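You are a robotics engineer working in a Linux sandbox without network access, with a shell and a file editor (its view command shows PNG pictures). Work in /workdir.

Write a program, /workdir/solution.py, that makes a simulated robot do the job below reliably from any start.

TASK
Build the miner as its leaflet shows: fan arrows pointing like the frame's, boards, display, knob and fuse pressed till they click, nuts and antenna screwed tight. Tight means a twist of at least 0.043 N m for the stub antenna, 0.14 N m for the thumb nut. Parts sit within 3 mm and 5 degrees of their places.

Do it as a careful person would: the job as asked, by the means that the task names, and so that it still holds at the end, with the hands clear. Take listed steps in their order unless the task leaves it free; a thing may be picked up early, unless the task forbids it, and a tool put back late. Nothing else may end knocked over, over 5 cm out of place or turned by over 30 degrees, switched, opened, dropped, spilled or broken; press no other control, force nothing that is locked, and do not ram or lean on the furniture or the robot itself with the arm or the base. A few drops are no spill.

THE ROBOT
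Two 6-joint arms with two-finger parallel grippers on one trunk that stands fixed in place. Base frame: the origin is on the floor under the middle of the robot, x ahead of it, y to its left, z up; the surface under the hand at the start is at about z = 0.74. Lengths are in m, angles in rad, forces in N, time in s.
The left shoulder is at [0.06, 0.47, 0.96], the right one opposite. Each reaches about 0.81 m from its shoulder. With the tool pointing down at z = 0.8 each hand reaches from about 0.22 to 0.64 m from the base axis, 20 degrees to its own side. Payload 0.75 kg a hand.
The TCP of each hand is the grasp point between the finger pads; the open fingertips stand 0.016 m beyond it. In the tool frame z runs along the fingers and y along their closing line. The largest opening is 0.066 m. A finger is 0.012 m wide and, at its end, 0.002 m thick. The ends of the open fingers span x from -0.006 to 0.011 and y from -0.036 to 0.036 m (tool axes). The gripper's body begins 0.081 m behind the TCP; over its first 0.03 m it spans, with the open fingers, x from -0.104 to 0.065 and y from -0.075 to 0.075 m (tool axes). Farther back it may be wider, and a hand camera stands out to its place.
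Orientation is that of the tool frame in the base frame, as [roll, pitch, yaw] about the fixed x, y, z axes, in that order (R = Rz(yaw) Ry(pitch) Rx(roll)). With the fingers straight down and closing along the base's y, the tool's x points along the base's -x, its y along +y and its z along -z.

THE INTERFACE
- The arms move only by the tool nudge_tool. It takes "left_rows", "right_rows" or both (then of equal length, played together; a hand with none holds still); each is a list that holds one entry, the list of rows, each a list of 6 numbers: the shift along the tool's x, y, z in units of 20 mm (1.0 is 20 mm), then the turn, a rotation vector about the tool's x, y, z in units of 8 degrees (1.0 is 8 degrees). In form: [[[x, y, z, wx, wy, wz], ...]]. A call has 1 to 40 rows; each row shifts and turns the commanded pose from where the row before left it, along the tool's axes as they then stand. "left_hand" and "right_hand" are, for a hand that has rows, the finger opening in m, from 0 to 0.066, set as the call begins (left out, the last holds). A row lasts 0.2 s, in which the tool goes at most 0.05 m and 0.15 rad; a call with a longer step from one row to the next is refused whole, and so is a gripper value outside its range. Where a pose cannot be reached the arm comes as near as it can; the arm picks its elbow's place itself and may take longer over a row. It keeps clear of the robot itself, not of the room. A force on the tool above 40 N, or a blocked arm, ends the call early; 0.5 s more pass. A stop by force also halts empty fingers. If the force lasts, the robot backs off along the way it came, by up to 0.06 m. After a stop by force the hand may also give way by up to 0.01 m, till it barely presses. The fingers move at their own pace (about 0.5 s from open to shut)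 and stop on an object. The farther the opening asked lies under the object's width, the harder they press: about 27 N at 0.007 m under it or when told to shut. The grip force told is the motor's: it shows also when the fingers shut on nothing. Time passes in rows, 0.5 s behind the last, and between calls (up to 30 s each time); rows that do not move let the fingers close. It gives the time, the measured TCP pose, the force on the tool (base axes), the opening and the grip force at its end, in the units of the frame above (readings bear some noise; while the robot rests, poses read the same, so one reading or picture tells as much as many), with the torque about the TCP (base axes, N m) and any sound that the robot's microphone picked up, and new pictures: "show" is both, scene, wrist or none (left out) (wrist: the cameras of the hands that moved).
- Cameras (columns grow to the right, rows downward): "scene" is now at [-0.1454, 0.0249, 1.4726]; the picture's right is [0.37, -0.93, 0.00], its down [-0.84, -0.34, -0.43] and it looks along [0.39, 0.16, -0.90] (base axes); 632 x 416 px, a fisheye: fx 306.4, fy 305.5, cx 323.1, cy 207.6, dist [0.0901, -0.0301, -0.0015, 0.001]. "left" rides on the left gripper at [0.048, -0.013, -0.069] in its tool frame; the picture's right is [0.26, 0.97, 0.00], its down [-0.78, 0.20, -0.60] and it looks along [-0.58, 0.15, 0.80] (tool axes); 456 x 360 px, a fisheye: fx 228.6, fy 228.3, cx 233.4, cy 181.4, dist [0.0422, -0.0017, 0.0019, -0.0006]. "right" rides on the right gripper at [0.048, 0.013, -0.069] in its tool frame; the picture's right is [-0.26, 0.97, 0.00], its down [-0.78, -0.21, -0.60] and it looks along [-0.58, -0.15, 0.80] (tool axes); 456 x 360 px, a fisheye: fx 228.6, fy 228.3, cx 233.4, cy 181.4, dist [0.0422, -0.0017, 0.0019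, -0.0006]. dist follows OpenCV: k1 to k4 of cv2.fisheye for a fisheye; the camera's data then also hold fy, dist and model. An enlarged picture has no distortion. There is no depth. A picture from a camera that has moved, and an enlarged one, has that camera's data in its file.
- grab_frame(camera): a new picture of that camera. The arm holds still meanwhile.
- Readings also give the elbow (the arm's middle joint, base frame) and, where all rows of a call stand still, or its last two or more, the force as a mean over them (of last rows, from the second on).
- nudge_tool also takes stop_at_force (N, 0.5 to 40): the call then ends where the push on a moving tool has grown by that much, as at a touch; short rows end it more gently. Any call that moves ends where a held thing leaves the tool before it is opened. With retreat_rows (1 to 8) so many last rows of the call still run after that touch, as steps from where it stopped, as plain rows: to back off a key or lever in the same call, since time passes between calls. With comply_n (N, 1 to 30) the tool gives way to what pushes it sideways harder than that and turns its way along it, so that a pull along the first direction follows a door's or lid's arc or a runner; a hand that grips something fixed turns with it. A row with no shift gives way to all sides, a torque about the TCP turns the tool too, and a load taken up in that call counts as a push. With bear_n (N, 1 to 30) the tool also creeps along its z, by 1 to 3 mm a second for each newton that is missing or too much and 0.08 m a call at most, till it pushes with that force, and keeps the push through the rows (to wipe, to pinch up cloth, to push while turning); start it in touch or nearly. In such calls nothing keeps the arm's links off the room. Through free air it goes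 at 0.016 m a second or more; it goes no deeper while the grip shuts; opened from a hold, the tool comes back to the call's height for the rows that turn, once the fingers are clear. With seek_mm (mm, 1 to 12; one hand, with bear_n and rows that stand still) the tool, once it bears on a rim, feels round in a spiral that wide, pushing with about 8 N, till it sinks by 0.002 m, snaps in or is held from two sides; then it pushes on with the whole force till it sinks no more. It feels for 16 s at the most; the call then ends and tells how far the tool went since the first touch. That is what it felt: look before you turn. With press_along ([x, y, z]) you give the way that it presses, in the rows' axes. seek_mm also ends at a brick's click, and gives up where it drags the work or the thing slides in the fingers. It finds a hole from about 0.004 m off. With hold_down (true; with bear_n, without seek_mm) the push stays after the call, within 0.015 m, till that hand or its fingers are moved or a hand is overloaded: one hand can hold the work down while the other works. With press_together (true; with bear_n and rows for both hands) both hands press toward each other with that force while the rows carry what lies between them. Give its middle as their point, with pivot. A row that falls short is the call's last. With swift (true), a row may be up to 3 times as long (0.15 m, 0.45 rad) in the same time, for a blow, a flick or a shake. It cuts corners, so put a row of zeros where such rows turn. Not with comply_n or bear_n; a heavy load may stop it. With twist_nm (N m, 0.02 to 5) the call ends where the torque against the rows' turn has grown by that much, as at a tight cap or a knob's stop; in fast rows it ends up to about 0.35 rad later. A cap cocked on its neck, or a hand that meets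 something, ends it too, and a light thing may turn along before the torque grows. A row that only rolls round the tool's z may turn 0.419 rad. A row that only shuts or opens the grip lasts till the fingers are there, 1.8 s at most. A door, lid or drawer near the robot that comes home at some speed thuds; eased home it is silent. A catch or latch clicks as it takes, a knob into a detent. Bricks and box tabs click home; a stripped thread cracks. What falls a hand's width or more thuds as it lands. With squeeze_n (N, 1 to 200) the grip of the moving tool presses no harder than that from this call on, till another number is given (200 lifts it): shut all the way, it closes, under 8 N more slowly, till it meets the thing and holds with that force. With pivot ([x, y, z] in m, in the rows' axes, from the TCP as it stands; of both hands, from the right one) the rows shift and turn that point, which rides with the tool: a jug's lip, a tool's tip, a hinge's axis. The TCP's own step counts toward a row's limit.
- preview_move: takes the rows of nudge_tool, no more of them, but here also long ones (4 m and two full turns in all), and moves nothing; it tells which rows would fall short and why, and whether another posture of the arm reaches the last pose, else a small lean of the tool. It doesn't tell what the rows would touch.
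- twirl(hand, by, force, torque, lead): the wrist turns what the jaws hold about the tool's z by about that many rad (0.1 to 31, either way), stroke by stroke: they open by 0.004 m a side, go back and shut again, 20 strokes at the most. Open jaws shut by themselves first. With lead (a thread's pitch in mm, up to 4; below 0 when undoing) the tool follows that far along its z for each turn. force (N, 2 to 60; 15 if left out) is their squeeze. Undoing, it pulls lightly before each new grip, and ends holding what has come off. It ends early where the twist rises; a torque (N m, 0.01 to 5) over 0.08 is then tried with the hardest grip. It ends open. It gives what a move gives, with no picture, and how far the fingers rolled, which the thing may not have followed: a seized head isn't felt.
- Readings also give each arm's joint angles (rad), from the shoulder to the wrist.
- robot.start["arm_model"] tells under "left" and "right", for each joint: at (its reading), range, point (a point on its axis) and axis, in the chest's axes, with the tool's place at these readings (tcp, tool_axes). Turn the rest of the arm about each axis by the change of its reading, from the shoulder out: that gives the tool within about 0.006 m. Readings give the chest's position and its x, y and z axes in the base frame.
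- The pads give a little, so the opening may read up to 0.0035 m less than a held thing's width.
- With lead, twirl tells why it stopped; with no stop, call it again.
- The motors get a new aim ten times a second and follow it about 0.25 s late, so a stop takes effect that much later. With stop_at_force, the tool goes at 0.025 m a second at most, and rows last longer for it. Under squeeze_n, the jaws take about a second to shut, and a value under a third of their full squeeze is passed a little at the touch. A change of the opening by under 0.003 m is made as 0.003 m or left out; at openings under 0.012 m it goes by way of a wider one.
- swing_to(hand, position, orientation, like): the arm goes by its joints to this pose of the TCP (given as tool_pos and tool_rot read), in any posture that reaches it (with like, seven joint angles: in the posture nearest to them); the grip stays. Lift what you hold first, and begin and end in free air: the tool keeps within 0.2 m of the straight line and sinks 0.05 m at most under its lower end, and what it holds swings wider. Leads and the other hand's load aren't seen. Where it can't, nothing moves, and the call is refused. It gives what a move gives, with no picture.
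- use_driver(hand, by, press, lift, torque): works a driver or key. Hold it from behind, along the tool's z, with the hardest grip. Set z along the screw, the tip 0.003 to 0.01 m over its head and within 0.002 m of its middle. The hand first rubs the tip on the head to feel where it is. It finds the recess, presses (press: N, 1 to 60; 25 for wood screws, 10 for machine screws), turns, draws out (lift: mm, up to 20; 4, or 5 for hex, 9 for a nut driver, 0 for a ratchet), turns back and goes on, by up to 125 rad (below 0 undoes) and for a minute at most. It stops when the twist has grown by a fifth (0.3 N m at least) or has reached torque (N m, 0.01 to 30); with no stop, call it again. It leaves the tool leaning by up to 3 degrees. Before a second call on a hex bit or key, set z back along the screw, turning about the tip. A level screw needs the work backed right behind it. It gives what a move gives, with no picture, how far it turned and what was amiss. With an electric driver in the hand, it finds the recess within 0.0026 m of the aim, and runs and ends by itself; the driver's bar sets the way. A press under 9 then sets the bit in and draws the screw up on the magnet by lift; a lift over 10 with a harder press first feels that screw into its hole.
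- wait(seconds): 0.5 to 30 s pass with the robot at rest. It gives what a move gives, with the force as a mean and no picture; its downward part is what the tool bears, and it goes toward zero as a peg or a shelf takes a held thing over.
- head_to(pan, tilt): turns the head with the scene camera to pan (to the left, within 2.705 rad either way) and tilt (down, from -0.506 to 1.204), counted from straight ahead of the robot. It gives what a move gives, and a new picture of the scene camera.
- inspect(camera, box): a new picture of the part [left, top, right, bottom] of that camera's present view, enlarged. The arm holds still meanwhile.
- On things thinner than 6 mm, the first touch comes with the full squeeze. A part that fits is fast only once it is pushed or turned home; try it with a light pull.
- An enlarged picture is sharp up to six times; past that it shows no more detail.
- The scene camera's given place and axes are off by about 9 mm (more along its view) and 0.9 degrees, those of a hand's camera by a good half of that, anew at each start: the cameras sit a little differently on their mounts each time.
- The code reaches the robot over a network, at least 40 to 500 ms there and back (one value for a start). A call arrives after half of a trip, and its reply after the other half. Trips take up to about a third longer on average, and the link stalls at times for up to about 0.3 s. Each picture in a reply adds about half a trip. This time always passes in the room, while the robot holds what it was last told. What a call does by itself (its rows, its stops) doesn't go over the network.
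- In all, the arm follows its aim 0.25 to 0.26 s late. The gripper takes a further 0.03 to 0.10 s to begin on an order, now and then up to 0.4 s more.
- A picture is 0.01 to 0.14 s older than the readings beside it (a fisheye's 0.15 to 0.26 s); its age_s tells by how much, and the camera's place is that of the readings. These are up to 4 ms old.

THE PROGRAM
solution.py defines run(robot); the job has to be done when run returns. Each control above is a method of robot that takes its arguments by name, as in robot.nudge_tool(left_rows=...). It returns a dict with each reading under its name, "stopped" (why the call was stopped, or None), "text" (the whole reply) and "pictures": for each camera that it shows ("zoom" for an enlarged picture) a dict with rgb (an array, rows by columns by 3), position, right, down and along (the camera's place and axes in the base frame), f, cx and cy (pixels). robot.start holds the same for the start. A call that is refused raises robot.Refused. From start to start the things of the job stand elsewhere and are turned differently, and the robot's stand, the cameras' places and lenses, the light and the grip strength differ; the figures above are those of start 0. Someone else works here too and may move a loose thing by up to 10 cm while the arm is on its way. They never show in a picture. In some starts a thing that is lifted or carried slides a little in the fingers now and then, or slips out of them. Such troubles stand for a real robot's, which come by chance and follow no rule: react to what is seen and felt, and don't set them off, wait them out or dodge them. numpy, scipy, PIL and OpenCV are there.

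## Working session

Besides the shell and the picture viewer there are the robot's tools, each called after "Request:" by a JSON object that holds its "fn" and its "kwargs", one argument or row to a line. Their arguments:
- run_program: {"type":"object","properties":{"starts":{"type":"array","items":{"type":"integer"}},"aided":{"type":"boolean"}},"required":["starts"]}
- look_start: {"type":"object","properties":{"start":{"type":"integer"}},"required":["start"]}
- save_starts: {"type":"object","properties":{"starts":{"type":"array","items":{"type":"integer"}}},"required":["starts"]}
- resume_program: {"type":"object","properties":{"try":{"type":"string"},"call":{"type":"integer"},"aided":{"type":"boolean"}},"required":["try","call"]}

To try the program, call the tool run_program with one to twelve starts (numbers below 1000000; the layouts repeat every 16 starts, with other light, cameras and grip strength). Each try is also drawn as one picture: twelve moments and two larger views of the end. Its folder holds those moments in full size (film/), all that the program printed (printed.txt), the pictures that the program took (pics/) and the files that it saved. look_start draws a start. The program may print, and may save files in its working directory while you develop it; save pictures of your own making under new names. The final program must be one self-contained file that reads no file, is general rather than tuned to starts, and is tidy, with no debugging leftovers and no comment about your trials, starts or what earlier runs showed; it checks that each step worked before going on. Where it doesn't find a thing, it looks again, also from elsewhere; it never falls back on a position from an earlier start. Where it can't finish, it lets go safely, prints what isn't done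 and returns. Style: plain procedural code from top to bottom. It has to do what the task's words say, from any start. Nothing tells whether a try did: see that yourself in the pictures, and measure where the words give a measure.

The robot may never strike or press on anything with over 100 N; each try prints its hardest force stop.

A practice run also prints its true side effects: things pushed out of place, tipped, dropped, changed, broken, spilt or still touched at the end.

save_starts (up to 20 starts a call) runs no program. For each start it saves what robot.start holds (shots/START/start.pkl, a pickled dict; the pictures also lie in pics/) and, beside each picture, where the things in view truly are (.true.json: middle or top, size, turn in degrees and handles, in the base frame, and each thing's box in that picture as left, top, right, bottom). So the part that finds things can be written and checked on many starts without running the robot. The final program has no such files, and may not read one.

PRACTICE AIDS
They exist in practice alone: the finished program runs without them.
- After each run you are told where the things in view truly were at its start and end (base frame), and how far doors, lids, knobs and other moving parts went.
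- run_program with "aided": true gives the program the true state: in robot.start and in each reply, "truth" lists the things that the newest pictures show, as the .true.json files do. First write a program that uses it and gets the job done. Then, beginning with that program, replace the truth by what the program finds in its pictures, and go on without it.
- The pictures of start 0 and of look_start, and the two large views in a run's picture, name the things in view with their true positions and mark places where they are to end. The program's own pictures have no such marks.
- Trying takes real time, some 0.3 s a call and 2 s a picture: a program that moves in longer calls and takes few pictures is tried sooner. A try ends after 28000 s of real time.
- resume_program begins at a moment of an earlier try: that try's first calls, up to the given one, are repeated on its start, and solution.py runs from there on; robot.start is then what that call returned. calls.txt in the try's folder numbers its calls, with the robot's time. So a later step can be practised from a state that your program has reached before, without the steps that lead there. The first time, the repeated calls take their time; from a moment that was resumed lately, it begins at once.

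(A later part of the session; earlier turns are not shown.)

```bash
cd /workdir && cat src/60_sight.py src/62_locate.py src/65_plan.py
```

```text
# ---------------------------------------------------------------- taking pictures

def make_eye(name, picture, arm=None, reply=None):
    """A camera. `mount` is where it is said to sit, on its hand or in the room, and `error` what that is off by."""
    mount = camera_pose(picture) if arm is None else inv(read_pose(reply, name)) @ camera_pose(picture)
    lens = {key: picture[key] for key in ("f", "fy", "cx", "cy", "dist")}
    return Record(name=name, arm=arm, mount=mount, error=np.zeros(6), size=np.array(picture["rgb"].shape[1::-1]), **lens)


def eye_pose(eye, q=None, mount=None):
    T = moved(eye.mount if mount is None else mount, eye.error)
    return T if eye.arm is None else true_tool(eye.arm, eye.arm.q if q is None else q) @ T


def wide_pixels(eye, T, points):
    c = apply(inv(T), points)
    off = norm(c[..., :2]) + 1e-9
    angle = np.arctan2(off, c[..., 2])
    bent = angle * (1 + sum(k * angle ** (2 * n + 2) for n, k in enumerate(eye.dist)))
    return (eye.cx, eye.cy) + c[..., :2] * (bent / off)[..., None] * (eye.f, eye.fy)


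def shoot(job, eye, points, margin=10):
    """An enlarged picture of these points with `margin` millimetres round them, or None if they are out of view."""
    T = eye_pose(eye)
    uv = wide_pixels(eye, T, np.atleast_2d(points))
    half = np.ptp(uv, axis=0).max() / 2 + margin * MM * eye.f / norm(points - T[:3, 3]).mean()
    half = np.clip(half, eye.size[0] / 12, 0.4 * eye.size[1])
    centre = (uv.min(0) + uv.max(0)) / 2
    if (centre < 0).any() or (centre > eye.size).any():
        return None
    centre = np.clip(centre, half, eye.size - half)
    area = np.round(np.r_[centre - half, centre + half]).astype(int).tolist()
    picture = call(job, "inspect", camera=eye.name, box=area)["pictures"]["zoom"]
    q = None if eye.arm is None else eye.arm.q.copy()
    mount = eye.mount if eye.arm is None else inv(tool_at(eye.arm.side, q)) @ camera_pose(picture)
    shot = make_shot(picture, eye_pose(eye, q, mount))
    shot.eye, shot.q, shot.mount = eye, q, mount
    return shot


def panorama(job):
    """The head's view of the whole table, put together from enlarged pictures."""
    cell = np.array([(x, y, 0) for x in (-0.15, 0.15) for y in (-0.17, 0.17)])
    tiles = [shoot(job, job.head, cell + (x, y, TABLE), 20) for y in (0.5, 0.17, -0.17, -0.5) for x in (0.68, 0.37)]
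    f = np.median([tile.f for tile in tiles])
    low = np.min([-tile.centre * f / tile.f for tile in tiles], axis=0)
    size = (np.max([(tile.size - 1 - tile.centre) * f / tile.f for tile in tiles], axis=0) - low).astype(int)
    rgb = np.zeros((size[1], size[0], 3), np.uint8)
    for tile in tiles:
        warp = np.c_[np.eye(2) * f / tile.f, -tile.centre * f / tile.f - low]
        cv2.warpAffine(tile.rgb, warp, size.tolist(), rgb, cv2.INTER_LINEAR, cv2.BORDER_TRANSPARENT)
    return make_shot(dict(rgb=rgb, f=f, cx=-low[0], cy=-low[1]), tiles[0].T)


def hands(job):
    """Both hands as (model, pose) pairs."""
    return [(hand_model(arm.side, round(arm.opening)), tool(arm)) for arm in job.arms]


# ---------------------------------------------------------------- calibration

ARM_DOUBT = np.r_[[6 * MM] * 3, [0.5 * DEG] * 3, [2.2 * DEG] * 6]
EYE_DOUBT = np.r_[[7 * MM] * 3, [0.7 * DEG] * 3]


def record_sighting(job, shot, found, mark):
    """Keeps a fit of landmark number `mark`, or of the hand's own fingers if that is None."""
    jitter = lever(found.T[:3, 3] - shot.T[:3, 3])
    cov = (np.linalg.inv(found.info + np.linalg.inv(spread(30, 20))) + spread(0.12, 0.12)
           + jitter @ spread(0.1, 0.02) @ jitter.T)
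    job.sightings.append(Record(eye=shot.eye, q=shot.q, mount=shot.mount, seen=inv(shot.T) @ found.T, mark=mark,
                                weight=np.linalg.cholesky(np.linalg.inv(cov)).T))


def set_calibration(job, x):
    job.calibration = x
    for k, arm in enumerate(job.arms):
        pivot = pose(shoulder(arm.side))
        arm.base, arm.offsets = moved(pivot, x[12 * k:12 * k + 6]) @ inv(pivot), x[12 * k + 6:12 * k + 12]
    for k, eye in enumerate(job.eyes):
        eye.error = x[24 + 6 * k:30 + 6 * k]


def landmark(job, mark):
    x, y, yaw = job.calibration[42 + 3 * mark:45 + 3 * mark]
    return pose((x, y, TABLE), rz(yaw))


def add_landmark(job, T):
    job.calibration = np.r_[job.calibration, T[:2, 3], heading(T)]
    return (len(job.calibration) - 45) // 3


def misfits(job, x):
    set_calibration(job, x)
    seen = np.array([eye_pose(s.eye, s.q, s.mount) @ s.seen for s in job.sightings])
    known = np.array([true_tool(s.eye.arm, s.q) if s.mark is None else landmark(job, s.mark) for s in job.sightings])
    return (np.array([s.weight for s in job.sightings]) @ gap(known, seen)[..., None])[..., 0]


def calibrate(job):
    """Finds the errors of arms and cameras that bring all sightings into agreement."""
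    x = job.calibration
    firm = np.r_[1 / ARM_DOUBT, 1 / ARM_DOUBT, np.tile(1 / EYE_DOUBT, 3), np.full(len(x) - 42, 0.01)] ** 2
    for softness in (1e6, 400, 30, 12):
        r = misfits(job, x)
        J = np.array([(misfits(job, x + 1e-6 * d) - r).ravel() / 1e-6 for d in np.eye(len(x))])
        w = np.repeat(1 / (1 + (r ** 2).sum(1) / softness), 6)
        x = x - np.linalg.solve((J * w) @ J.T + np.diag(firm), (J * w) @ r.ravel() + firm * x)
    return norm(misfits(job, x))


# ---------------------------------------------------------------- measuring from several sides

def sought(m, T, cov, slack):
    return Record(model=m, prior=T, T=T, cov=cov, slack=slack, score=0.0)


def camera_doubt(arm, shot, point):
    """How far a camera may disagree with the arm about things near a point."""
    if shot.eye is not arm.eye:
        return spread(1.5, 0.4)
    A = lever(point - shot.T[:3, 3])
    return A @ spread(0.3, 0.15) @ A.T


def evidence(item, shot, cov, others, veils):
    """What one shot says about the step from an item's expected pose: (weight matrix, weighted step, the fit)."""
    found = fit(item.model, item.T, cov, shot, item.slack, others, veils)
    ray = found.T[:3, 3] - shot.T[:3, 3]
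    coarseness = MM / norm(item.model.high - item.model.low)
    depth = np.r_[0.2 * coarseness * ray, 0, 0, 0]
    soften = np.linalg.inv(np.eye(6) + found.info @ (spread(0.12, 0.6 * coarseness / DEG) + np.outer(depth, depth)))
    belief = np.clip((found.score - 0.2) / 0.3, 0.01, 1) ** 2 * min(found.count * coarseness / 1.5, 1)
    return belief * soften @ found.info, belief * soften @ (found.info + np.linalg.inv(cov)) @ gap(item.T, found.T), found


def locate(job, arm, shots, items, around=()):
    """Corrects the poses of the items, as this arm reckons places, by what the shots show.

    Each camera may be a little off, but by the same for all that it shows; a shot that contradicts the rest fades out."""
    n, point, terms = len(items), items[0].T[:3, 3], []
    doubts = [camera_doubt(arm, shot, point) for shot in shots]
    firm = block_diag(*[np.linalg.inv(cov) for cov in [item.cov for item in items] + doubts])
    for k, shot in enumerate(shots):
        for j, item in enumerate(items):
            H, A = np.zeros((6, len(firm))), lever(item.T[:3, 3] - point)
            H[:, 6 * j:6 * j + 6], H[:, 6 * (n + k):6 * (n + k) + 6] = np.eye(6), A
            others = [(o.model, o.T) for o in items if o is not item] + list(around)
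            cov = item.cov + A @ doubts[k] @ A.T
            info, pull, found = evidence(item, shot, cov, others, hands(job))
            surprise = gap(item.prior, found.T) @ np.linalg.solve(np.eye(6) + info @ cov, info) @ gap(item.prior, found.T)
            terms.append(Record(H=H, info=info, pull=pull, step=gap(item.T, found.T), weight=1 / (1 + surprise / 6),
                                found=found, item=item))
    back = np.concatenate([gap(item.T, item.prior) for item in items] + [np.zeros(6 * len(shots))])
    for softness in (100, 30, 15, 12, 12, 12):
        x = np.linalg.solve(firm + sum(t.weight * t.H.T @ t.info @ t.H for t in terms),
                            firm @ back + sum(t.weight * t.H.T @ t.pull for t in terms))
        for t in terms:
            t.weight = 1 / (1 + (t.H @ x - t.step) @ t.info @ (t.H @ x - t.step) / softness)
    for j, item in enumerate(items):
        item.step = x[6 * j:6 * j + 6]
        item.T = moved(item.T, item.step)
        item.score = max([t.found.score for t in terms if t.item is item and t.found.count >= 40 and t.weight > 0.3] + [0.0])
    log_locate(job, shots, items, terms, around)  #D


# ---------------------------------------------------------------- keeping clear

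STAND = model([box(DARK, -300, 185, -700, 700, 700, 835)]
              + [box(DARK, -100, x, s * 470 - y, s * 470 + y, 800, z) for s in BOTH for x, y, z in ((185, 65, 915), (155, 112, 915))])
LINK = model([box(DARK, -30, 330, -32, 32, -32, 32)])
FAR = 50 * MM


@lru_cache(None)
def hand_dots(side, opening):
    """Points on a hand, and the extra room that each of them needs."""
    solids = hand_model(side, opening).solids
    tips, rest = dotted(model(solids[:12]), 5), dotted(model(solids[12:]), 18)
    return np.vstack([tips, rest]), np.r_[np.clip(-0.08 * tips[:, 2], 0, 4 * MM), np.full(len(rest), 7 * MM)]


def distances(points, obstacles):
    """How far each point is from the nearest obstacle, up to FAR."""
    flat = points.reshape(-1, 3)
    nearest = np.full(len(flat), FAR)
    for m, T in obstacles:
        corners = apply(T, m.outline)
        i = np.flatnonzero(((flat > corners.min(0) - FAR) & (flat < corners.max(0) + FAR)).all(1))
        local = apply(inv(T), flat[i])
        for centre, half in zip(m.centres, m.halves) if len(i) else ():
            d = np.abs(local - centre) - half
            nearest[i] = np.minimum(nearest[i], norm(np.maximum(d, 0)) + np.minimum(d.max(1), 0))
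    return nearest.reshape(points.shape[:-1])


def arm_bodies(arm, q):
    elbow, wrist, _ = linkage(arm.side, q)
    d, T = wrist - elbow, true_tool(arm, q)
    bodies = [(hand_model(arm.side, round(arm.opening)), T),
              (LINK, pose(elbow, rz(np.arctan2(d[1], d[0])) @ ry(-np.arcsin(d[2] / FOREARM))))]
    return bodies + ([(arm.held.model, T @ arm.grip)] if arm.held else [])


def known_things(job, skip=()):
    return [(t.model, t.T) for t in job.things if t.state != "held" and not any(t is s for s in skip)]


def obstacles(job, skip=()):
    return [(STAND, pose())] + job.scenery + known_things(job, skip)


def hand_room(arm, T, opening, things):
    """The room that is left round the hand at each of the tool poses T."""
    dots, extra = hand_dots(arm.side, round(opening))
    points = carried(T, dots)
    return (np.minimum(distances(points, things), points[..., 2] - TABLE) - extra).min(-1)


def room_between(arm, q, opening, bodies):
    """The room, scaled to compare with other rooms, that an arm in each of the postures q leaves to the other arm's bodies."""
    elbow, wrist, _ = linkage(arm.side, q)
    dots, extra = hand_dots(arm.side, round(opening))
    hand = (distances(carried(true_tool(arm, q), dots[::3]), bodies) - extra[::3]).min(-1)
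    return np.minimum(3 * (hand - 25 * MM), 10 * (distances(np.linspace(elbow, wrist, 7, axis=-2), bodies).min(-1) - 37 * MM))


def rooms(job, arm, q, opening=None, busy=()):
    """The room round the hand, the forearm and the load (rows) in each of the postures q; the other arm may also go to `busy`."""
    T, things, second = true_tool(arm, q), obstacles(job), other(job, arm)
    neighbour = [body for p in (second.q, *busy) for body in arm_bodies(second, p)]
    elbow, wrist, _ = linkage(arm.side, q)
    opening = arm.opening if opening is None else opening
    room = [hand_room(arm, T, opening, things), room_between(arm, q, opening, neighbour),
            10 * (distances(np.linspace(elbow, wrist, 7, axis=-2), things).min(-1) - 37 * MM)]
    if arm.held:
        points = carried(T @ arm.grip, arm.held.kind.dots)
        room += [np.minimum(distances(points, things), points[..., 2] - TABLE).min(-1), distances(points, neighbour).min(-1)]
    return np.array(room)


def arm_room(job, arm, q, opening=None, busy=()):
    return rooms(job, arm, q, opening, busy).min(0)


def route(arm, goal, rise, lift, pace):
    """Postures from the arm's present one to `goal`, in an arc that raises the tool by `rise` and the shoulder by `lift`."""
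    t = np.linspace(0, 1, 200)[:, None]
    across = np.clip((t - 0.15) / 0.7, 0, 1) if rise or lift else t
    path = arm.goal + (3 - 2 * across) * across ** 2 * (goal - arm.goal)
    arc = np.sin(np.minimum(4 * np.minimum(t, 1 - t), 1) * np.pi / 2)
    higher = path + wrap(posture(arm, shifted(true_tool(arm, path), rise * MM * arc * UP)) - path)
    path = np.clip(higher, np.minimum(path, LOWEST_JOINTS + 0.06), np.maximum(path, HIGHEST_JOINTS - 0.06))
    path[:, 1:2] -= lift * arc
    T = tool_at(arm.side, path)
    steps = gap(T[:-1], T[1:])
    rows = np.r_[0, np.cumsum(np.maximum(norm(steps[:, :3]) / 0.025, norm(steps[:, 3:]) / 0.08) / pace + 1e-9)]
    marks = eased(int(rows[-1]) + 2) * rows[-1]
    return np.array([np.interp(marks, rows, joint) for joint in path.T]).T


def passes(job, arm, goal, pace=1.4, narrowly=True, **options):
    """Goes to a posture if there is a way there through free air. Tells whether there was."""
    if np.abs(goal - arm.goal).max() < 1e-3 and not options:
        return True
    opening = max(arm.opening, options.get("opening", 0))
    ends, tried = np.array([arm.goal, goal]), []
    at_ends = rooms(job, arm, ends, opening)[..., None] - 2 * MM
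    for rise, lift in ((0, 0), (35, 0), (0, 0.12), (70, 0), (40, 0.15), (110, 0), (0, 0.3), (80, 0.2), (40, 0.4), (120, 0.35)):
        path = route(arm, goal, rise, lift, pace)
        steps = np.r_[path, (path[1:] + path[:-1]) / 2]
        away = norm(tool_at(arm.side, steps)[:, :3, 3] - tool_at(arm.side, ends)[:, None, :3, 3])
        room = rooms(job, arm, steps, opening)
        wanted = np.minimum(20 * MM, (at_ends + np.maximum(away - 40 * MM, 0) / 4).min(1))
        if (room >= wanted).all():
            break
        tried.append(((room - np.minimum(wanted - 2 * MM, 8 * MM)).min(), path))
    else:
        spare, path = max(tried, key=lambda t: t[0])
        if spare < 0 or not narrowly:
            return False
    follow(job, arm, path, **options)
    return True


def travel(job, arm, goal, **options):
    """Goes to a posture, after parking the other arm if the way is not wide open."""
    if not passes(job, arm, goal, narrowly=False, **options):
        passes(job, other(job, arm), PARKED)
        if not passes(job, arm, goal, **options):
            raise Trouble("there is no free way for the %s arm" % arm.name)


def make_way(job, arm, postures):
    """Parks the other arm if it stands near any of these postures."""
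    second = other(job, arm)
    if room_between(arm, np.array(postures), 66, arm_bodies(second, second.q)).min() < 20 * MM and not passes(job, second, PARKED):
        raise Trouble("the %s arm cannot make way" % second.name)


PARKED = np.array([-0.4, -0.41, 1.86, 0.0, 1.7, -0.4])


# ---------------------------------------------------------------- places to look from

def viewpoints(arm, target, ranges):
    """Free postures in which the hand's camera sees `target` past the fingers, and the camera's places."""
    yaw, lean, aside, away = (a.ravel() for a in np.meshgrid(
        np.arange(0, 360, 20) * DEG, np.arange(-45, 31, 15) * DEG, np.array([-20, 0, 20]) * DEG, ranges))
    R = pointing_down(yaw, lean) @ rx(aside)
    camera = moved(arm.eye.mount, arm.eye.error)[:3, 3]
    T = pose(target - (R @ (camera + away[:, None] * unit(np.array([-0.3, 0.08 * arm.side, 0.95])))[..., None])[..., 0], R)
    q = posture(arm, T)
    good = (leeway(arm, q) > 0.03) & (T[:, 0, 3] > 0.22) & (T[:, 2, 3] > TABLE + 0.04)
    return q[good], carried(T[good], camera[None])[:, 0]


def watch(job, arm, points, busy, slope=30, ranges=(0.17, 0.22, 0.28, 0.36)):
    """Brings a hand's camera to where it looks down on some points, while the other arm works in the postures `busy`."""
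    target, second = points.mean(0), other(job, arm)
    postures, places = viewpoints(arm, target, ranges)
    d, behind = unit(places - target), unit((eye_pose(job.head)[:3, 3] - target) * (1, 1, 0))
    cost = (((np.arcsin(d[:, 2]) - slope * DEG) / (15 * DEG)) ** 2 + 1.5 * (d @ behind) ** 2 + 10 * norm(places - target)
            + 0.3 * norm(postures - arm.goal))
    order = np.argsort(cost)[:250]
    sight = unit(places[order, None] - points)[:, :, None] * np.geomspace(8 * MM, 0.16, 12)[:, None] + points[:, None]
    blocked = (distances(sight, obstacles(job) + arm_bodies(second, busy[0])) < 0).any(-1).mean(-1)
    order = order[np.argsort(cost[order] + 4 * blocked)]
    for k in range(0, len(order), 25):
        for i in order[k:k + 25][arm_room(job, arm, postures[order[k:k + 25]], busy=busy) > 22 * MM][:2]:
            log('  watch', d[i], norm(places[i] - target), cost[i])  #D
            if passes(job, arm, postures[i], calm=True):
                return
    passes(job, arm, PARKED)


def park(job):
    for arm in sorted(job.arms, key=lambda a: -tool(a)[2, 3]):
        travel(job, arm, PARKED, **({} if arm.held else {"opening": 66}))
```

```bash
cd /workdir && cat src/30_models.py; sed -n 60,125p src/55_motion.py
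```

```text
# ---------------------------------------------------------------- the things' shapes and colours

MAT, WHITE, CREAM, SILVER, STEEL = (105, 125, 100), (235, 228, 215), (235, 220, 185), (215, 205, 195), (170, 162, 152)
GREY, BLACK, FINGER, DARK = (85, 80, 78), (48, 45, 46), (22, 20, 18), (14, 12, 12)
GOLD, YELLOW, ORANGE, COPPER, RED = (215, 160, 50), (225, 175, 15), (195, 95, 35), (205, 105, 45), (160, 40, 35)
GREEN, TEAL, GLASS, BLUE, NAVY = (45, 115, 60), (45, 150, 130), (110, 175, 155), (25, 65, 150), (42, 48, 60)
SEA, BRASS, PLATE = (10, 45, 85), (175, 145, 65), (140, 128, 122)
BOTH = (1, -1)


def finger_solids(opening):
    solids = []
    for s in BOTH:
        def ring(z, x0, x1, wide=None):
            inner = opening / 2 - 0.16 + (16 - z) * 0.106
            outer = opening / 2 + (wide or 0.94 + (16 - z) * 0.437)
            return [(x0, s * inner, z), (x1, s * inner, z), (x1, s * outer, z), (x0, s * outer, z)]

        solids += [solid(FINGER, [ring(14.8, -1.1, 9.0), ring(-4.15, -8.2, 12.9)]),
                   solid(FINGER, [ring(-4.15, -8.2, 2.6), ring(-36, -20.2, -12.4), ring(-58, -28.4, -20.6, 26.7)]),
                   solid(FINGER, [ring(-4.15, 2.6, 12.9), ring(-37.9, 9.4, 19.9)]),
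                   solid(FINGER, [ring(-37.9, 9.4, 19.9), ring(-48.6, 16.2, 28.2, 26.7), ring(-64, 22.2, 28.2, 26.7)]),
                   box(FINGER, -18.7, 20.4, s * (opening / 2 + 7.9), s * (opening / 2 + 26.7), -79.7, -58.4),
                   box(FINGER, -18.7, 26.2, s * (opening / 2 + 7.9), s * (opening / 2 + 26.7), -65.2, -58.4)]
    return solids


@lru_cache(None)
def hand_model(side, opening):
    return model(finger_solids(opening) + [
        box(FINGER, -22, 22, -75, 75, -112, -81), box(FINGER, -32, 32, -32, 32, -225, -112),
        box(FINGER, -108, -22, -28, 28, -165, -100), box(FINGER, 50, 66, -side * 26, side * 2, -112, -72)])


def frame_model():
    solids = [box(SILVER, -85, 85, -45, 45, 3.2, 6.2), prism(GREEN, rounded(46, 34, 2), 6.2, 7.55)]
    for y in (-22, 0, 22):
        solids += socket(CREAM, -14, y, 7.55, 15, (22.1, 3.8), (19.45, 1.1), 0.75)
        solids.append(box(BLACK, 14, 30, y - 4, y + 4, 7.55, 15))
    for a in BOTH:
        solids.append(box(BLACK, a * 53.1, a * 85, -30.5, 30.5, 6.2, 14))
        solids += arrow(YELLOW, a * 69, 0, 14, 16.3, 1.65, 8.25, 4.2)
        for y in (-22, 0, 22):
            solids.append(box(BLACK, a * 52.1, a * 56, y - 4, y + 4, 6.2, 53.9, 1.1))
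            solids += [box(BLACK, a * 47.6, a * 53.1, y + b * 1.15, y + b * 4.35, 6.2, 53.9, 1.1) for b in BOTH]
        for b in BOTH:
            for x0, x1, y0, y1 in ((82.25, 85, 27.1, 45), (78.1, 83.3, 33, 45), (77, 79.15, 27.1, 45), (60.4, 78.1, 30.5, 45),
                                   (55, 61.5, 30.5, 37.6), (53.1, 56.1, 27.1, 37.6), (53.1, 61.5, 41.4, 45)):
                solids.append(box(BLACK, a * x0, a * x1, b * y0, b * y1, 6.2, 84, 0.85))
            solids += arrow(YELLOW, a * 69, 57.9, b * 45, 22.4, 2.3, 11.3, 5.8, "xzy")
        solids.append(lathe(SILVER, a * 70, a * 38, [(84, 2.5), (90.8, 2.5), (92.45, 1.55)]))
    return model(solids)


FRAME = frame_model()


def fan_model():
    solids = [prism(WHITE, [(u, v + 30) for u, v in rounded(30, 30, 3)], -10, 10, "yzx")] + arrow(GREY, 0, 0, 60, 16, 1.6, 8, 4)
    for s in BOTH:
        solids.append(lathe(GREY, 0, 30, [(s * 10 - 0.03, 28), (s * 10 + 0.03, 28)], "yzx", 36))
        solids.append(spot(WHITE if s > 0 else TEAL, 0, 30, s * 10.05, 13.8, "yzx"))
        solids += [spot(GREY, a * 25, 30 + b * 25, s * 10, 1.8, "yzx") for a in BOTH for b in BOTH]
    return model(solids)


FAN = fan_model()
GUARD = model([box(SILVER, -32.5, 32.5, -1.25, 1.25, 0, 69)])
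GRILLE = model(GUARD.solids + [spot((MAT, SILVER)[n % 2], 0, 31.3, s * (1.25 + 0.02 * n), radius, "xzy")
                               for s in BOTH for n, radius in enumerate((27.7, 23, 20, 16.3, 13, 9.5))])
PANEL = model([box(GLASS, -60, 60, -1.5, 1.5, 0, 76.9, clear=True), box(TEAL, -52, 52, -1.6, 1.6, 70, 77)])


def board_model():
    solids = [box(NAVY, -51.5, 51.5, -0.85, 0.85, 7, 63.4), box(NAVY, -33, 5, -0.85, 0.85, 0, 7),
              box(SILVER, -44.25, 44.25, -10.9, -0.85, 10, 47.6)]
    for a in BOTH:
        solids += [box(GOLD, a * 25, a * 35, -3.5, 3.5, 56.6, 64.3), lathe(GOLD, a * 30, 0, [(64.3, 1.9), (70.1, 1.9), (72, 0.75)])]
        solids += [box(DARK, a * x - 4, a * x + 4, 0.85, 1.8, z - 4, z + 4) for x in (11, 33) for z in (17.1, 37.4)]
    return model(solids)


BOARD = board_model()
FINNED_BOARD = model(BOARD.solids + [box(GREY, -44.25, 44.25, -10.93, -10.87, 10, 47.6)])
BAR = model([prism(COPPER, rounded(30, 6, 1.5), 0, 8)] + [spot(DARK, x, 0, z, 2.4) for x in (-22, 0, 22) for z in (0, 8)])
BOARD_HOLES = ((-28, 16), (6, 16), (-28, -16), (28, -16))


def fuse_socket(colour, x, y, z0, z1):
    return socket(colour, x, y, z0, z1, (11.6, 4.6), (8.1, 1.1), 0.6)


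def display_socket(colour, post_colour, x, y, z0, z1, posts):
    return (socket(colour, x, y, z0, z1, (8.2, 3), (6.5, 1.25), 0.85)
            + [lathe(post_colour, x + u, y + v, [(z0, 2), (z1, 2)]) for u, v in posts])


def deck_model():
    solids = [prism(SILVER, rounded(85, 45, 3), 0, 2), box(BLACK, -33.8, 33.8, 26.2, 33.8, 20, 27.9, 0.75),
              lathe(GOLD, -64, 24, [(2, 4.9), (5, 4.9)]), lathe(GOLD, -64, 24, [(5, 2.9), (9.3, 2.9), (10.3, 1.9)])]
    for a in BOTH:
        solids += [spot(DARK, a * 70, a * 38, 2, 2.8), box(BLACK, a * 25, a * 32, 26.2, 33.8, 2, 20)]
    for x, y in BOARD_HOLES:
        solids += [lathe(GOLD, x - 6, y - 16, [(2, 3), (8, 3)]), lathe(GOLD, x - 6, y - 16, [(8, 1.4), (11.3, 1.4), (12.5, 0.4)])]
    return model(solids + fuse_socket(BLACK, 59, -22, 2, 12))


DECK = deck_model()
NUT = model([lathe(GOLD, 0, 0, [(0, 5), (4, 5)]), lathe(GOLD, 0, 0, [(4, 9.9), (13, 9.9)], n=24), *(spot(DARK, 0, 0, z, 2.75) for z in (0, 13))])
CONTROL = model([prism(RED, rounded(32, 20, 2), 0, 1.6), box(STEEL, 14, 26, -4, 8, 1.6, 7),
                 lathe(STEEL, 20, 2, [(7, 2.9), (15.7, 2.9), (17.1, 1.85)])]
                + [spot(GREY, x, y, 1.6, 1.7) for x, y in BOARD_HOLES]
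                + display_socket(BLACK, WHITE, -10, 6, 1.6, 8.6, ((-14, -13), (14, -13))))
DISPLAY = model([box(GOLD, -6.1, 6.1, 5.4, 6.6, 0, 6), box(SEA, -18, 18, -10, 10, 6, 7.2),
                 box(BLUE, -17, 17, -9, 9, 7.2, 12), box(DARK, -15, 15, -7.7, 3.1, 11.97, 12.03)])
KNOB = model([lathe(BLACK, 0, 0, [(0, 7.9), (13.3, 7.9)], n=24), lathe(SILVER, 0, 0, [(13.3, 6.5), (13.6, 6.5)], n=24)])
ANTENNA = model([lathe(BRASS, 0, 0, [(0, 6.4), (8, 6.4)], n=16),
                 lathe(BLACK, 0, 0, [(8, 6.3), (26, 6.3), (53.7, 4.3), (56, 2.9)], n=16)])
FUSE = model([box(YELLOW, -9.55, 9.55, -2.5, 2.5, 6.4, 18.7)] + [box(SILVER, a * 2.15, a * 7.5, -0.4, 0.4, 0, 6.4) for a in BOTH])


def rack_model(length, width, height, slots):
    """A plate with two slotted posts for each (place, half length, half thickness) of `slots`."""
    solids = [box(PLATE, -length, length, -width, width, 0, 4)]
    for y, reach, half in slots:
        for a in BOTH:
            solids.append(box(ORANGE, a * reach, a * (reach + 3.1), y - half - 3, y + half + 3, 4, height))
            solids += [box(ORANGE, a * (reach - 4.2), a * reach, y + b * half, y + b * (half + 3), 4, height) for b in BOTH]
    return model(solids)


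PANEL_RACK = rack_model(68, 58, 24, [(-42, 33.4, 1.6), (-14, 33.4, 1.6), (14, 60.9, 1.8), (42, 60.9, 1.8)])
BOARD_RACK = rack_model(59.4, 52, 28, [(y, 52.3, 1.2) for y in (-36, 0, 36)])
HOLDER = model([box(ORANGE, -30, 30, -50, 50, 0, 3)] + fuse_socket(ORANGE, 0, 30, 3, 12)
               + display_socket(ORANGE, ORANGE, 0, -34, 3, 11.3, ((-12, 13), (12, 13))))


def cradle_model(length, width):
    walls = [box(ORANGE, a * (length - 6), a * length, -width, width, 0, 12) for a in BOTH]
    return model(walls + [box(ORANGE, 6 - length, length - 6, -width, width, 0, 2)])


DECK_CRADLE, CONTROL_CRADLE = cradle_model(60, 28), cradle_model(22, 11)



def play(job, arm, aims, rest=1, opening=None, **options):
    """Commands the joint angles `aims`, a row each, and then stands still for `rest` rows."""
    rows = []
    for aim in aims:
        rows += rows_to(aim_pose(arm, arm.aim), aim_pose(arm, aim))
        arm.aim = aim
    rows += [np.zeros(6)] * rest
    if opening is not None:
        options[arm.name + "_hand"] = float(np.clip(opening, 0, 66)) * MM
    while rows:
        reply = call(job, "nudge_tool", **{arm.name + "_rows": [np.array(rows[:40]).tolist()]}, **options)
        rows = rows[40:]
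        if reply["stopped"]:
            break
    return reply


def lose_aim(arm):
    """After the robot has moved the command by itself, it is known only from the readings."""
    arm.goal, arm.lead, arm.sure = arm.q.copy(), np.zeros(6), False
    arm.aim = arm.goal - sag(arm.side, arm.goal)


def lead_to(arm, q):
    """The command for the next posture, which lies ahead of it by the joints' sag and friction."""
    arm.lead = np.clip(arm.lead + 3 * (q - arm.goal), -PLAY, PLAY)
    arm.goal = q
    return q - sag(arm.side, q) + arm.lead


def check_move(job, mover, reply):
    """Raises Trouble if a hand has lost its load, or if something has held up the arm that moved."""
    stop = reply["stopped"] or ""
    for arm in job.arms:
        if arm.held and (arm.opening < max(arm.width - 6, 0.35) or ("left the" in stop and "(%s" % other(job, arm).name not in stop)):
            thing, arm.held = arm.held, None
            lose(job, thing)
            raise Trouble("the %s has slipped from the %s hand" % (thing.name, arm.name))
    if (stop and "left the" not in stop) or norm((tool(mover) - true_tool(mover, mover.goal))[:3, 3]) > 30 * MM:
        lose_aim(mover)
        raise Trouble("something is in the way of the %s arm" % mover.name)


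def glide(job, arm, q):
    """Goes straight to a posture by the joints, which is exact and also makes the commanded pose known."""
    aim = lead_to(arm, q)
    p, angles = on_grid(tool_at(arm.side, aim))
    try:
        reply = call(job, "swing_to", hand=arm.name, position=p.tolist(), orientation=angles.tolist(),
                     like=np.insert(aim, 2, 0).tolist())
        if not reply["stopped"]:
            arm.aim, arm.sure = aim, True
    except job.robot.Refused:
        log('  REFUSED')  #D
        reply = play(job, arm, np.linspace(arm.aim, aim, int(np.abs(aim - arm.aim).max() / 0.13) + 2)[1:])
        if "out of reach" in reply["text"]:
            lose_aim(arm)
            raise Trouble("the %s arm comes too near the robot" % arm.name)
    check_move(job, arm, reply)


def follow(job, arm, path, calm=False, **options):
    """Takes the joints through a path of postures.
```

```bash
cd /workdir && sed -n 95,209p src/66_find.py; cat dev/t_inj.py dev/env.py dev/sub.py; cat dev/hooks.py
```

```text
def seeds(shot, look, known):
    """Pixels about which there is much of a thing's colour that no known thing accounts for."""
    wanted = [SHADES.index(name) for name in look.shades]
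    mask = np.isin(shot.shades, wanted) & ~cover(shot, known, wanted) & ~shot.backdrop
    k = max(1, int(look.patch / shot.grain / 8))
    small = cv2.resize(np.dstack([mask, shot.shades == 0]).astype(np.float32), None, fx=1 / k, fy=1 / k, interpolation=cv2.INTER_AREA)
    width = look.patch / shot.grain / k
    density = cv2.GaussianBlur(small[..., 0], (0, 0), 0.4 * width)
    mat = cv2.GaussianBlur(small[..., 1], (0, 0), width + 6 / shot.grain / k)
    peaks = np.argwhere((density >= cv2.dilate(density, np.ones((int(width) | 1,) * 2))) & (density > look.least) & (mat > 0.03))
    peaks = peaks[np.argsort(-(np.minimum(density, 3 * look.least) * mat)[tuple(peaks.T)])]
    uv = (peaks[:, ::-1] + 0.5) * k - 0.5
    x, y, _ = on_level(shot, uv, TABLE + look.anchor[2] * MM).T
    return uv[(x > 0.15) & (x < 0.82) & (np.abs(y) < 0.66)][:6 + 2 * look.count]


def looseness(look):
    return spread((8, 8, 1 + look.tipping / 2), (0.5 + look.tipping, 0.5 + look.tipping, 8))


def slid(shot, look, T, reach, known):
    """The best pose, with its score, that a thing gets by sliding up to `reach` millimetres at its height."""
    small = coarse(shot, T[:3, 3], look.size / 45)
    for score, found in slide(look.model, T, small, int(reach / grain(small, T[:3, 3])) + 2, known):
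        ray = found[:3, 3] - shot.T[:3, 3]
        return score, shifted(found, ray * (T[2, 3] - found[2, 3]) / ray[2])
    return 0.0, T


def judged(shot, look, prior, known):
    """The pose near `prior` that fits the picture's edges, with a mark for edges, colours and surroundings."""
    found = Record(T=prior)
    for pixel in (look.size / 45, look.size / 45, look.size / 90, 0.3, 0.3):
        found = snap(look.model, found.T, coarse(shot, prior[:3, 3], pixel), prior, looseness(look), 4, known, count=400)
    ray, sunk = found.T[:3, 3] - shot.T[:3, 3], TABLE - apply(found.T, look.model.corners)[:, 2].min()
    found.T = shifted(found.T, ray * max(sunk, 0) / ray[2])
    found.colours, found.in_sight, found.on_mat = likeness(shot, look.model, found.T, known)
    found.mark = np.sqrt(found.score * found.colours) * min(found.in_sight / 0.3, 0.75 + found.in_sight / 4, found.on_mat / 0.25)
    return found


def best_pose(shot, look, uv, known):
    """The pose of a thing that best explains the picture about a pixel."""
    place, tries = on_level(shot, uv, TABLE + look.anchor[2] * MM)[0], []
    for rest in look.rests:
        for yaw in np.arange(0, look.sweep, 15) * DEG:
            T = pose((*place[:2], TABLE), rz(yaw)) @ at(*-np.array(look.anchor) * (1, 1, 0)) @ rest
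            tries.append((*slid(shot, look, T, look.reach, known), rest))
    small = coarse(shot, place, look.size / 45)
    tries = [(snap(look.model, T, small, T, looseness(look), 6, known, count=300).score, T, rest)
             for _, T, rest in sorted(tries, key=lambda t: -t[0])[:8]]
    found, rest = max(((judged(shot, look, T, known), rest) for _, T, rest in sorted(tries, key=lambda t: -t[0])[:3]),
                      key=lambda t: t[0].mark)
    if look.sweep == 360 and found.mark > 0.35:
        half_turn = inv(rest) @ at(R=rz(np.pi)) @ rest
        turned = judged(shot, look, slid(shot, look, found.T @ half_turn, 10, known)[1], known)
        close = abs(turned.mark - found.mark) < 0.1
        if fits_better(shot, look.model, found.T, turned.T, known) if close else turned.mark > found.mark:
            return turned
    return found


def search(shot, look, known, count):
    """Up to `count` poses of a sort of thing in a picture whose colours have been sorted."""
    poses = []
    for found in sorted((best_pose(shot, look, uv, known) for uv in seeds(shot, look, known)), key=lambda f: -f.mark):
        if found.mark > 0.3: log('   seen', look.name, mmdeg(gap(pose(), found.T))[:3], round(heading(found.T) / DEG), round(tilt(found.T) / DEG), np.round([found.mark, found.score, found.colours, found.in_sight, found.on_mat], 2))  #D
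        inside = distances(apply(found.T, look.model.middle), known + [(look.model, T) for T in poses]) < -1 * MM
        if found.mark > look.enough and len(poses) < count and not inside:
            poses.append(found.T)
    return poses


RACKED = {"board rack": (BOARD_RACK, [("hash board", at(0, y + 0.7, 5, rx(2.8 * DEG))) for y in (-36, 0, 36)]),
          "panel rack": (PANEL_RACK, [("fan guard", at(0, y, 5)) for y in (-42, -14)] + [("side panel", at(0, y, 5)) for y in (14, 42)])}


def filled(name):
    rack, parts = RACKED[name]
    return model(rack.solids + [s for part, T in parts for s in placed(KINDS[part].model, T)])


def looks_of(name, m, names, patch, least, anchor, reach, sweep=360, rests=None, tipping=0, count=1, enough=0.55):
    """How to find a thing: patches of the shades `names`, `patch` millimetres wide, lie within `reach` of its point `anchor`."""
    rests = rests or (KINDS[name].rests if name in KINDS else (pose(),))
    return Record(name=name, model=m, shades=names.split(), patch=patch, least=least, anchor=anchor, reach=reach, sweep=sweep,
                  rests=rests, tipping=tipping, count=count, enough=enough, size=norm(m.high - m.low) / MM)


LOOKS = {look.name: look for look in (
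    looks_of("frame", FRAME, "green", 60, 0.08, (0, 0, 8), 30, enough=0.45),
    looks_of("board rack", filled("board rack"), "gold", 110, 0.008, (0, 0, 66), 40, enough=0.38),
    looks_of("panel rack", filled("panel rack"), "teal", 80, 0.04, (0, 28, 80), 20, enough=0.38),
    looks_of("deck", DECK, "white grey", 90, 0.2, (0, 0, 8), 35, rests=(at(z=6),), tipping=7),
    looks_of("fan", FAN, "white", 45, 0.15, (0, 0, 45), 25, count=2),
    looks_of("control board", CONTROL, "red", 40, 0.15, (0, 0, 5), 14, rests=(at(z=3),), tipping=10),
    looks_of("holder", HOLDER, "orange", 70, 0.3, (0, 0, 4), 25, enough=0.6),
    looks_of("deck cradle", DECK_CRADLE, "orange", 70, 0.15, (0, 0, 3), 40, 180),
    looks_of("control cradle", CONTROL_CRADLE, "orange", 30, 0.2, (0, 0, 5), 14, 180),
    looks_of("bus bar", BAR, "orange", 30, 0.12, (0, 0, 6), 20, 180, count=2),
    looks_of("display", DISPLAY, "blue", 24, 0.06, (0, 0, 7), 10),
    looks_of("thumb nut", NUT, "gold", 18, 0.15, (0, 0, 9), 9, 1, count=2),
    looks_of("fuse", FUSE, "yellow gold", 14, 0.1, (0, 0, 8), 14, rests=(FUSE_FLAT, at(z=6), at(z=3.5, R=rx(20 * DEG)))),
    looks_of("antenna", ANTENNA, "black grey", 24, 0.15, (0, 0, 28), 22, 1),
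    looks_of("knob", KNOB, "black grey white", 14, 0.2, (0, 0, 6), 12, 1, enough=0.62))}
FALLEN_LOOKS = {look.name: look for look in (
    looks_of("fan", FAN, "white", 45, 0.1, (0, 0, 30), 35, rests=(pose(), *KINDS["fan"].falls[:2]), tipping=4, count=2),
    looks_of("fan guard", GRILLE, "white grey", 50, 0.2, (0, 0, 2), 30, rests=KINDS["fan guard"].falls, tipping=6, enough=0.45),
    looks_of("hash board", BOARD, "grey black blue", 60, 0.3, (0, 0, 11), 40, rests=KINDS["hash board"].falls, tipping=9, enough=0.45),
    looks_of("bus bar", BAR, "orange", 30, 0.08, (0, 0, 8), 20, 180, (pose(), KINDS["bus bar"].falls[0]), 2, 2),
    looks_of("display", DISPLAY, "blue", 24, 0.06, (0, 0, 7), 10, rests=(DISPLAY_AT_REST, *KINDS["display"].falls), tipping=2),
    looks_of("antenna", ANTENNA, "black grey", 24, 0.15, (0, 0, 15), 30, rests=(pose(), *KINDS["antenna"].falls)))}


INJ = Record(rng=np.random.default_rng(int(os.getcwd().split('start')[-1]) + 1000 * int(os.getcwd().split('/')[-1][:3])), arm=None, done=[])
ODDS = {'frame': 0.1, 'fan': 0.2, 'fan guard': 0.2, 'hash board': 0.25, 'bus bar': 0.15, 'side panel': 0.2, 'deck': 0.3, 'thumb nut': 0.2}
_play, _shut_on = play, shut_on
def shut_on(job, arm, k, g, T, way):
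    _shut_on(job, arm, k, g, T, way); INJ.arm = None
    if k.name not in INJ.done and INJ.rng.uniform() < ODDS.get(k.name, 0.3):
        INJ.count, INJ.arm = int(INJ.rng.integers(4, 24)), arm
def play(job, arm, aims, rest=1, opening=None, **options):
    if arm is INJ.arm and arm.held and len(aims):
        if len(aims) > INJ.count + 1:
            n, INJ.arm = INJ.count, None; INJ.done.append(arm.held.name)
            _play(job, arm, aims[:n + 1], rest=0)
            _play(job, arm, aims[n + 1:n + 2], rest=2, opening=arm.width + 6)
            log('INJECT', arm.held.name, (tool(arm) @ arm.grip)[:3, 3].round(3).tolist(), 'in frame', [((inv(f.T) @ tool(arm) @ arm.grip)[:3, 3] / MM).round() for f in fitted(job, 'frame')])
            reply = _play(job, arm, [], rest=4, opening=0); lose_aim(arm)
            return reply
        INJ.count = max(INJ.count - len(aims), 0)
    return _play(job, arm, aims, rest, opening, **options)

def run(robot):
    job = new_job(robot)
    persevere(job, get_ready)
    persevere(job, set_up_frame)
    for k in list(KINDS.values())[1:]:
        try:
            if fitted(job, k.base): persevere(job, fit_all, k)
        except (Stuck, robot.Refused) as reason:
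            log('STUCK', reason); withdraw(job)
    withdraw(job)
    print(INJ.done, 'undone', ["%s (%d)" % (k.name, len(free_seats(job, k))) for k in KINDS.values() if free_seats(job, k)])
run = guarded(run)
import sys,glob,pickle,time,numpy as np,cv2
exec(''.join(l for f in sorted(glob.glob('/workdir/src/*.py')) for l in open(f) if not l.rstrip().endswith('#D')))
np.set_printoptions(precision=2, suppress=True, linewidth=200)
def mmdeg(s): return np.r_[s[:3] / MM, s[3:] / DEG].round(2)
def load(p): return pickle.load(open(glob.glob('/workdir/runs/'+p)[0],'rb'))
def old_panorama(L, F=1500.):
    d=glob.glob(f'/workdir/runs/00[67]_start{L}')[0]; ps=[pickle.load(open(d+f'/t{i}.pkl','rb'))['pictures']['zoom'] for i in range(8)]
    lo=np.min([(-p['cx']*F/p['f'],-p['cy']*F/p['f']) for p in ps],0); hi=np.max([((631-p['cx'])*F/p['f'],(631-p['cy'])*F/p['f']) for p in ps],0)
    size=(hi-lo).astype(int); out=np.zeros((size[1],size[0],3),np.uint8)
    for p in ps:
        s=F/p['f']; M=np.array([[s,0,-p['cx']*s-lo[0]],[0,s,-p['cy']*s-lo[1]]])
        cv2.warpAffine(p['rgb'],M,tuple(map(int,size)),out,cv2.INTER_LINEAR,cv2.BORDER_TRANSPARENT)
    return make_shot(dict(rgb=out,f=F,cx=-lo[0],cy=-lo[1]),camera_pose(ps[0])),ps
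def J(p):
    job=Record(**load(p))
    for t in job.things:
        if t.kind: t.kind=KINDS[t.name]; t.model=t.kind.model
    for a in job.arms: a.tries=getattr(a,'tries',0)
    return job
def sub(p,a,b,n=1):
    p='/workdir/src/'+[f for f in __import__('os').listdir('/workdir/src') if f.startswith(p)][0]
    s=open(p).read(); assert s.count(a)>=1,(p,a); assert n==0 or s.count(a)==n,(p,a,s.count(a)); open(p,'w').write(s.replace(a,b))
def cut(p,a,b,new):
    p='/workdir/src/'+[f for f in __import__('os').listdir('/workdir/src') if f.startswith(p)][0]
    s=open(p).read(); i=s.index(a); j=s.index(b,i+1) if b else len(s); open(p,'w').write(s[:i]+new+s[j:])

# ======== development aids (not part of the final program)
import pickle, time, os, sys
np.set_printoptions(precision=2, suppress=True, linewidth=220)
LOG = open('log.txt', 'w', buffering=1); T_REAL = time.time(); NPIC = [0]
def log(*a): print(f'[{time.time()-T_REAL:4.0f}]', *a, file=LOG)
def mmdeg(s): return np.r_[s[:3] / MM, s[3:] / DEG].round(2)
def called(job, control, arguments, reply):
    job.calls = getattr(job, 'calls', 0) + 1; job.reply = reply
    extra = [l for l in reply['text'].split('\n') if l and not l.startswith(("stops so far", "clock", 'left_', 'right_', 'chest', 'head', 'left joints', 'right joints'))]
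    if 'left the' in (reply['stopped'] or ''): log('  HAND at', [(a.name, tool(a)[:3, 3].round(3), round(a.opening, 1), a.held and a.held.name, a.held and a.held.T[:3, 3].round(3)) for a in job.arms if a.name in reply['stopped']])
    if (reply['stopped'] or extra) and control not in ('inspect', 'head_to'): log('  call', job.calls, control, reply['stopped'], ' | '.join(e for e in extra if e[-25:] not in (reply['stopped'] or ''))[:300])
def checkpoint(job, name):
    d = {k: v for k, v in vars(job).items() if k not in ('robot', 'reply')}
    pickle.dump(d, open(f'cp_{name}.pkl', 'wb')); log('checkpoint', name, 'call', job.calls)
def restore(robot, path):
    job = Record(**pickle.load(open(path, 'rb'))); job.robot = robot; take_readings(job, robot.start); return job
def gam(im, g=0.65): return (255 * (im / 255.) ** g).astype(np.uint8)
def overlay(shot, items, k=2, others=()):
    im = cv2.resize(gam(shot.rgb), None, fx=k, fy=k, interpolation=cv2.INTER_CUBIC)
    for n, (m, T) in enumerate(items):
        e = edge_samples(m, T, shot, [x for j, x in enumerate(items) if j != n] + list(others), 700)
        for u, v in (e.uv + 0.5) * k - 0.5: cv2.circle(im, (int(round(u * 16)), int(round(v * 16))), 9, [(255, 0, 255), (0, 255, 255), (255, 0, 0), (0, 80, 255)][n % 4], -1, cv2.LINE_AA, 4)
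    return im
def show(name, shot, items=(), others=()):
    if shot is None: return
    NPIC[0] += 1; cv2.imwrite(f'o{NPIC[0]:03d}_{name}.jpg', overlay(shot, items, 1.5, others)[..., ::-1])
def keep(name, shot, **kw):
    if shot is None: return
    NPIC[0] += 1
    pickle.dump(dict(picture=dict(rgb=shot.rgb, f=shot.f, cx=shot.centre[0], cy=shot.centre[1]), T=shot.T, eye=shot.eye.name, **kw), open(f's{NPIC[0]:03d}_{name}.pkl', 'wb'))
TRACE=[]
def trace(job, arm, *a):
    TRACE.append((arm.name, arm.q.copy(), arm.aim.copy(), *a))
def dump_trace(): pickle.dump(TRACE, open('trace.pkl','wb'))
def true_things(job, layout=0):
    tr=pickle.load(open('/workdir/dev/truth.pkl','rb'))[layout]
    out=[(t['name'],pose((*t['centre'][:2],t['foot_top_z'][0]),rz(t['yaw']*DEG))) for t in tr]
    A=landmark(job,0)@inv(out[0][1])
    return [(n,A@T) for n,T in out]
def log_locate(job, shots, items, terms, around):
    for j, it in enumerate(items):
        log('    locate', j, mmdeg(it.step), ' '.join(f'{s.eye.name[0]}:{t.found.score:.2f}/{t.found.count}/w{t.weight:.1f}' for s, t in zip(shots, terms[j::len(items)])))
    ims=[]
    for k, s in enumerate(shots):
        ims.append(overlay(s, [(t.item.model, t.found.T) for t in terms[k*len(items):(k+1)*len(items)]], 632 / s.size[0], list(around) + hands(job)))
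    NPIC[0] += 1; cv2.imwrite(f'o{NPIC[0]:03d}_c{job.calls}.jpg', np.hstack(ims)[..., ::-1])
    pickle.dump(dict(shots=[dict(picture=dict(rgb=s.rgb, f=s.f, cx=s.centre[0], cy=s.centre[1]), T=s.T, eye=s.eye.name) for s in shots],
        items=[(NAME_OF.get(len(i.model.corners)), i.T, i.step) for i in items], around=[(NAME_OF.get(len(m.corners)), T) for m, T in around], hands=[(a.side, a.opening, tool(a)) for a in job.arms]), open(f's{NPIC[0]:03d}.pkl', 'wb'))
NAME_OF={len(k.model.corners):k.name for k in KINDS.values()}
def stage(job, name, work=None):
    job.work = work; checkpoint(job, f'{job.calls:04d}_{name}')
def restore(robot, path):
    job = Record(**pickle.load(open(glob.glob('/workdir/runs/'+path)[0], 'rb'))); job.robot = robot; take_readings(job, robot.start)
    for t in job.things:
        if t.kind: t.kind = KINDS[t.name]; t.model = t.kind.model
    return job
import glob
def guarded(f):
    def run(robot):
        try: f(robot)
        except Exception:
            import traceback; t = traceback.format_exc().split('\n'); log('ERROR', ' < '.join(l.strip().split(', ',1)[1] for l in t[::-1] if l.startswith('  File')), '::', t[-2]); print(t[-2])
    return run
def log_survey(job, shot):
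    log('  survey lacking', [n for n in LOOKS if lacking(job, n)], 'scenery', len(job.scenery), 'strange', len(job.strange), 'blind', len(job.blind))
    NPIC[0] += 1; im = overlay(shot, known_things(job), 1)
    for m, T in job.scenery:
        for a, b in zip(pixels(shot, apply(T, m.starts)), pixels(shot, apply(T, m.ends))): cv2.line(im, tuple(map(int, a)), tuple(map(int, b)), (255, 255, 0), 2)
    for p in pixels(shot, job.blind): cv2.circle(im, tuple(map(int, p)), 3, (255, 255, 255), -1)
    cv2.imwrite(f'o{NPIC[0]:03d}_survey.jpg', (im[130:880, 200:2200] if shot.size[0] > 1000 else im)[..., ::-1])
    cv2.imwrite(f'p{NPIC[0]:03d}.jpg', shot.rgb[..., ::-1], [cv2.IMWRITE_JPEG_QUALITY, 97]); pickle.dump(dict(f=shot.f, cx=shot.centre[0], cy=shot.centre[1], T=shot.T), open(f'p{NPIC[0]:03d}.pkl', 'wb'))
```

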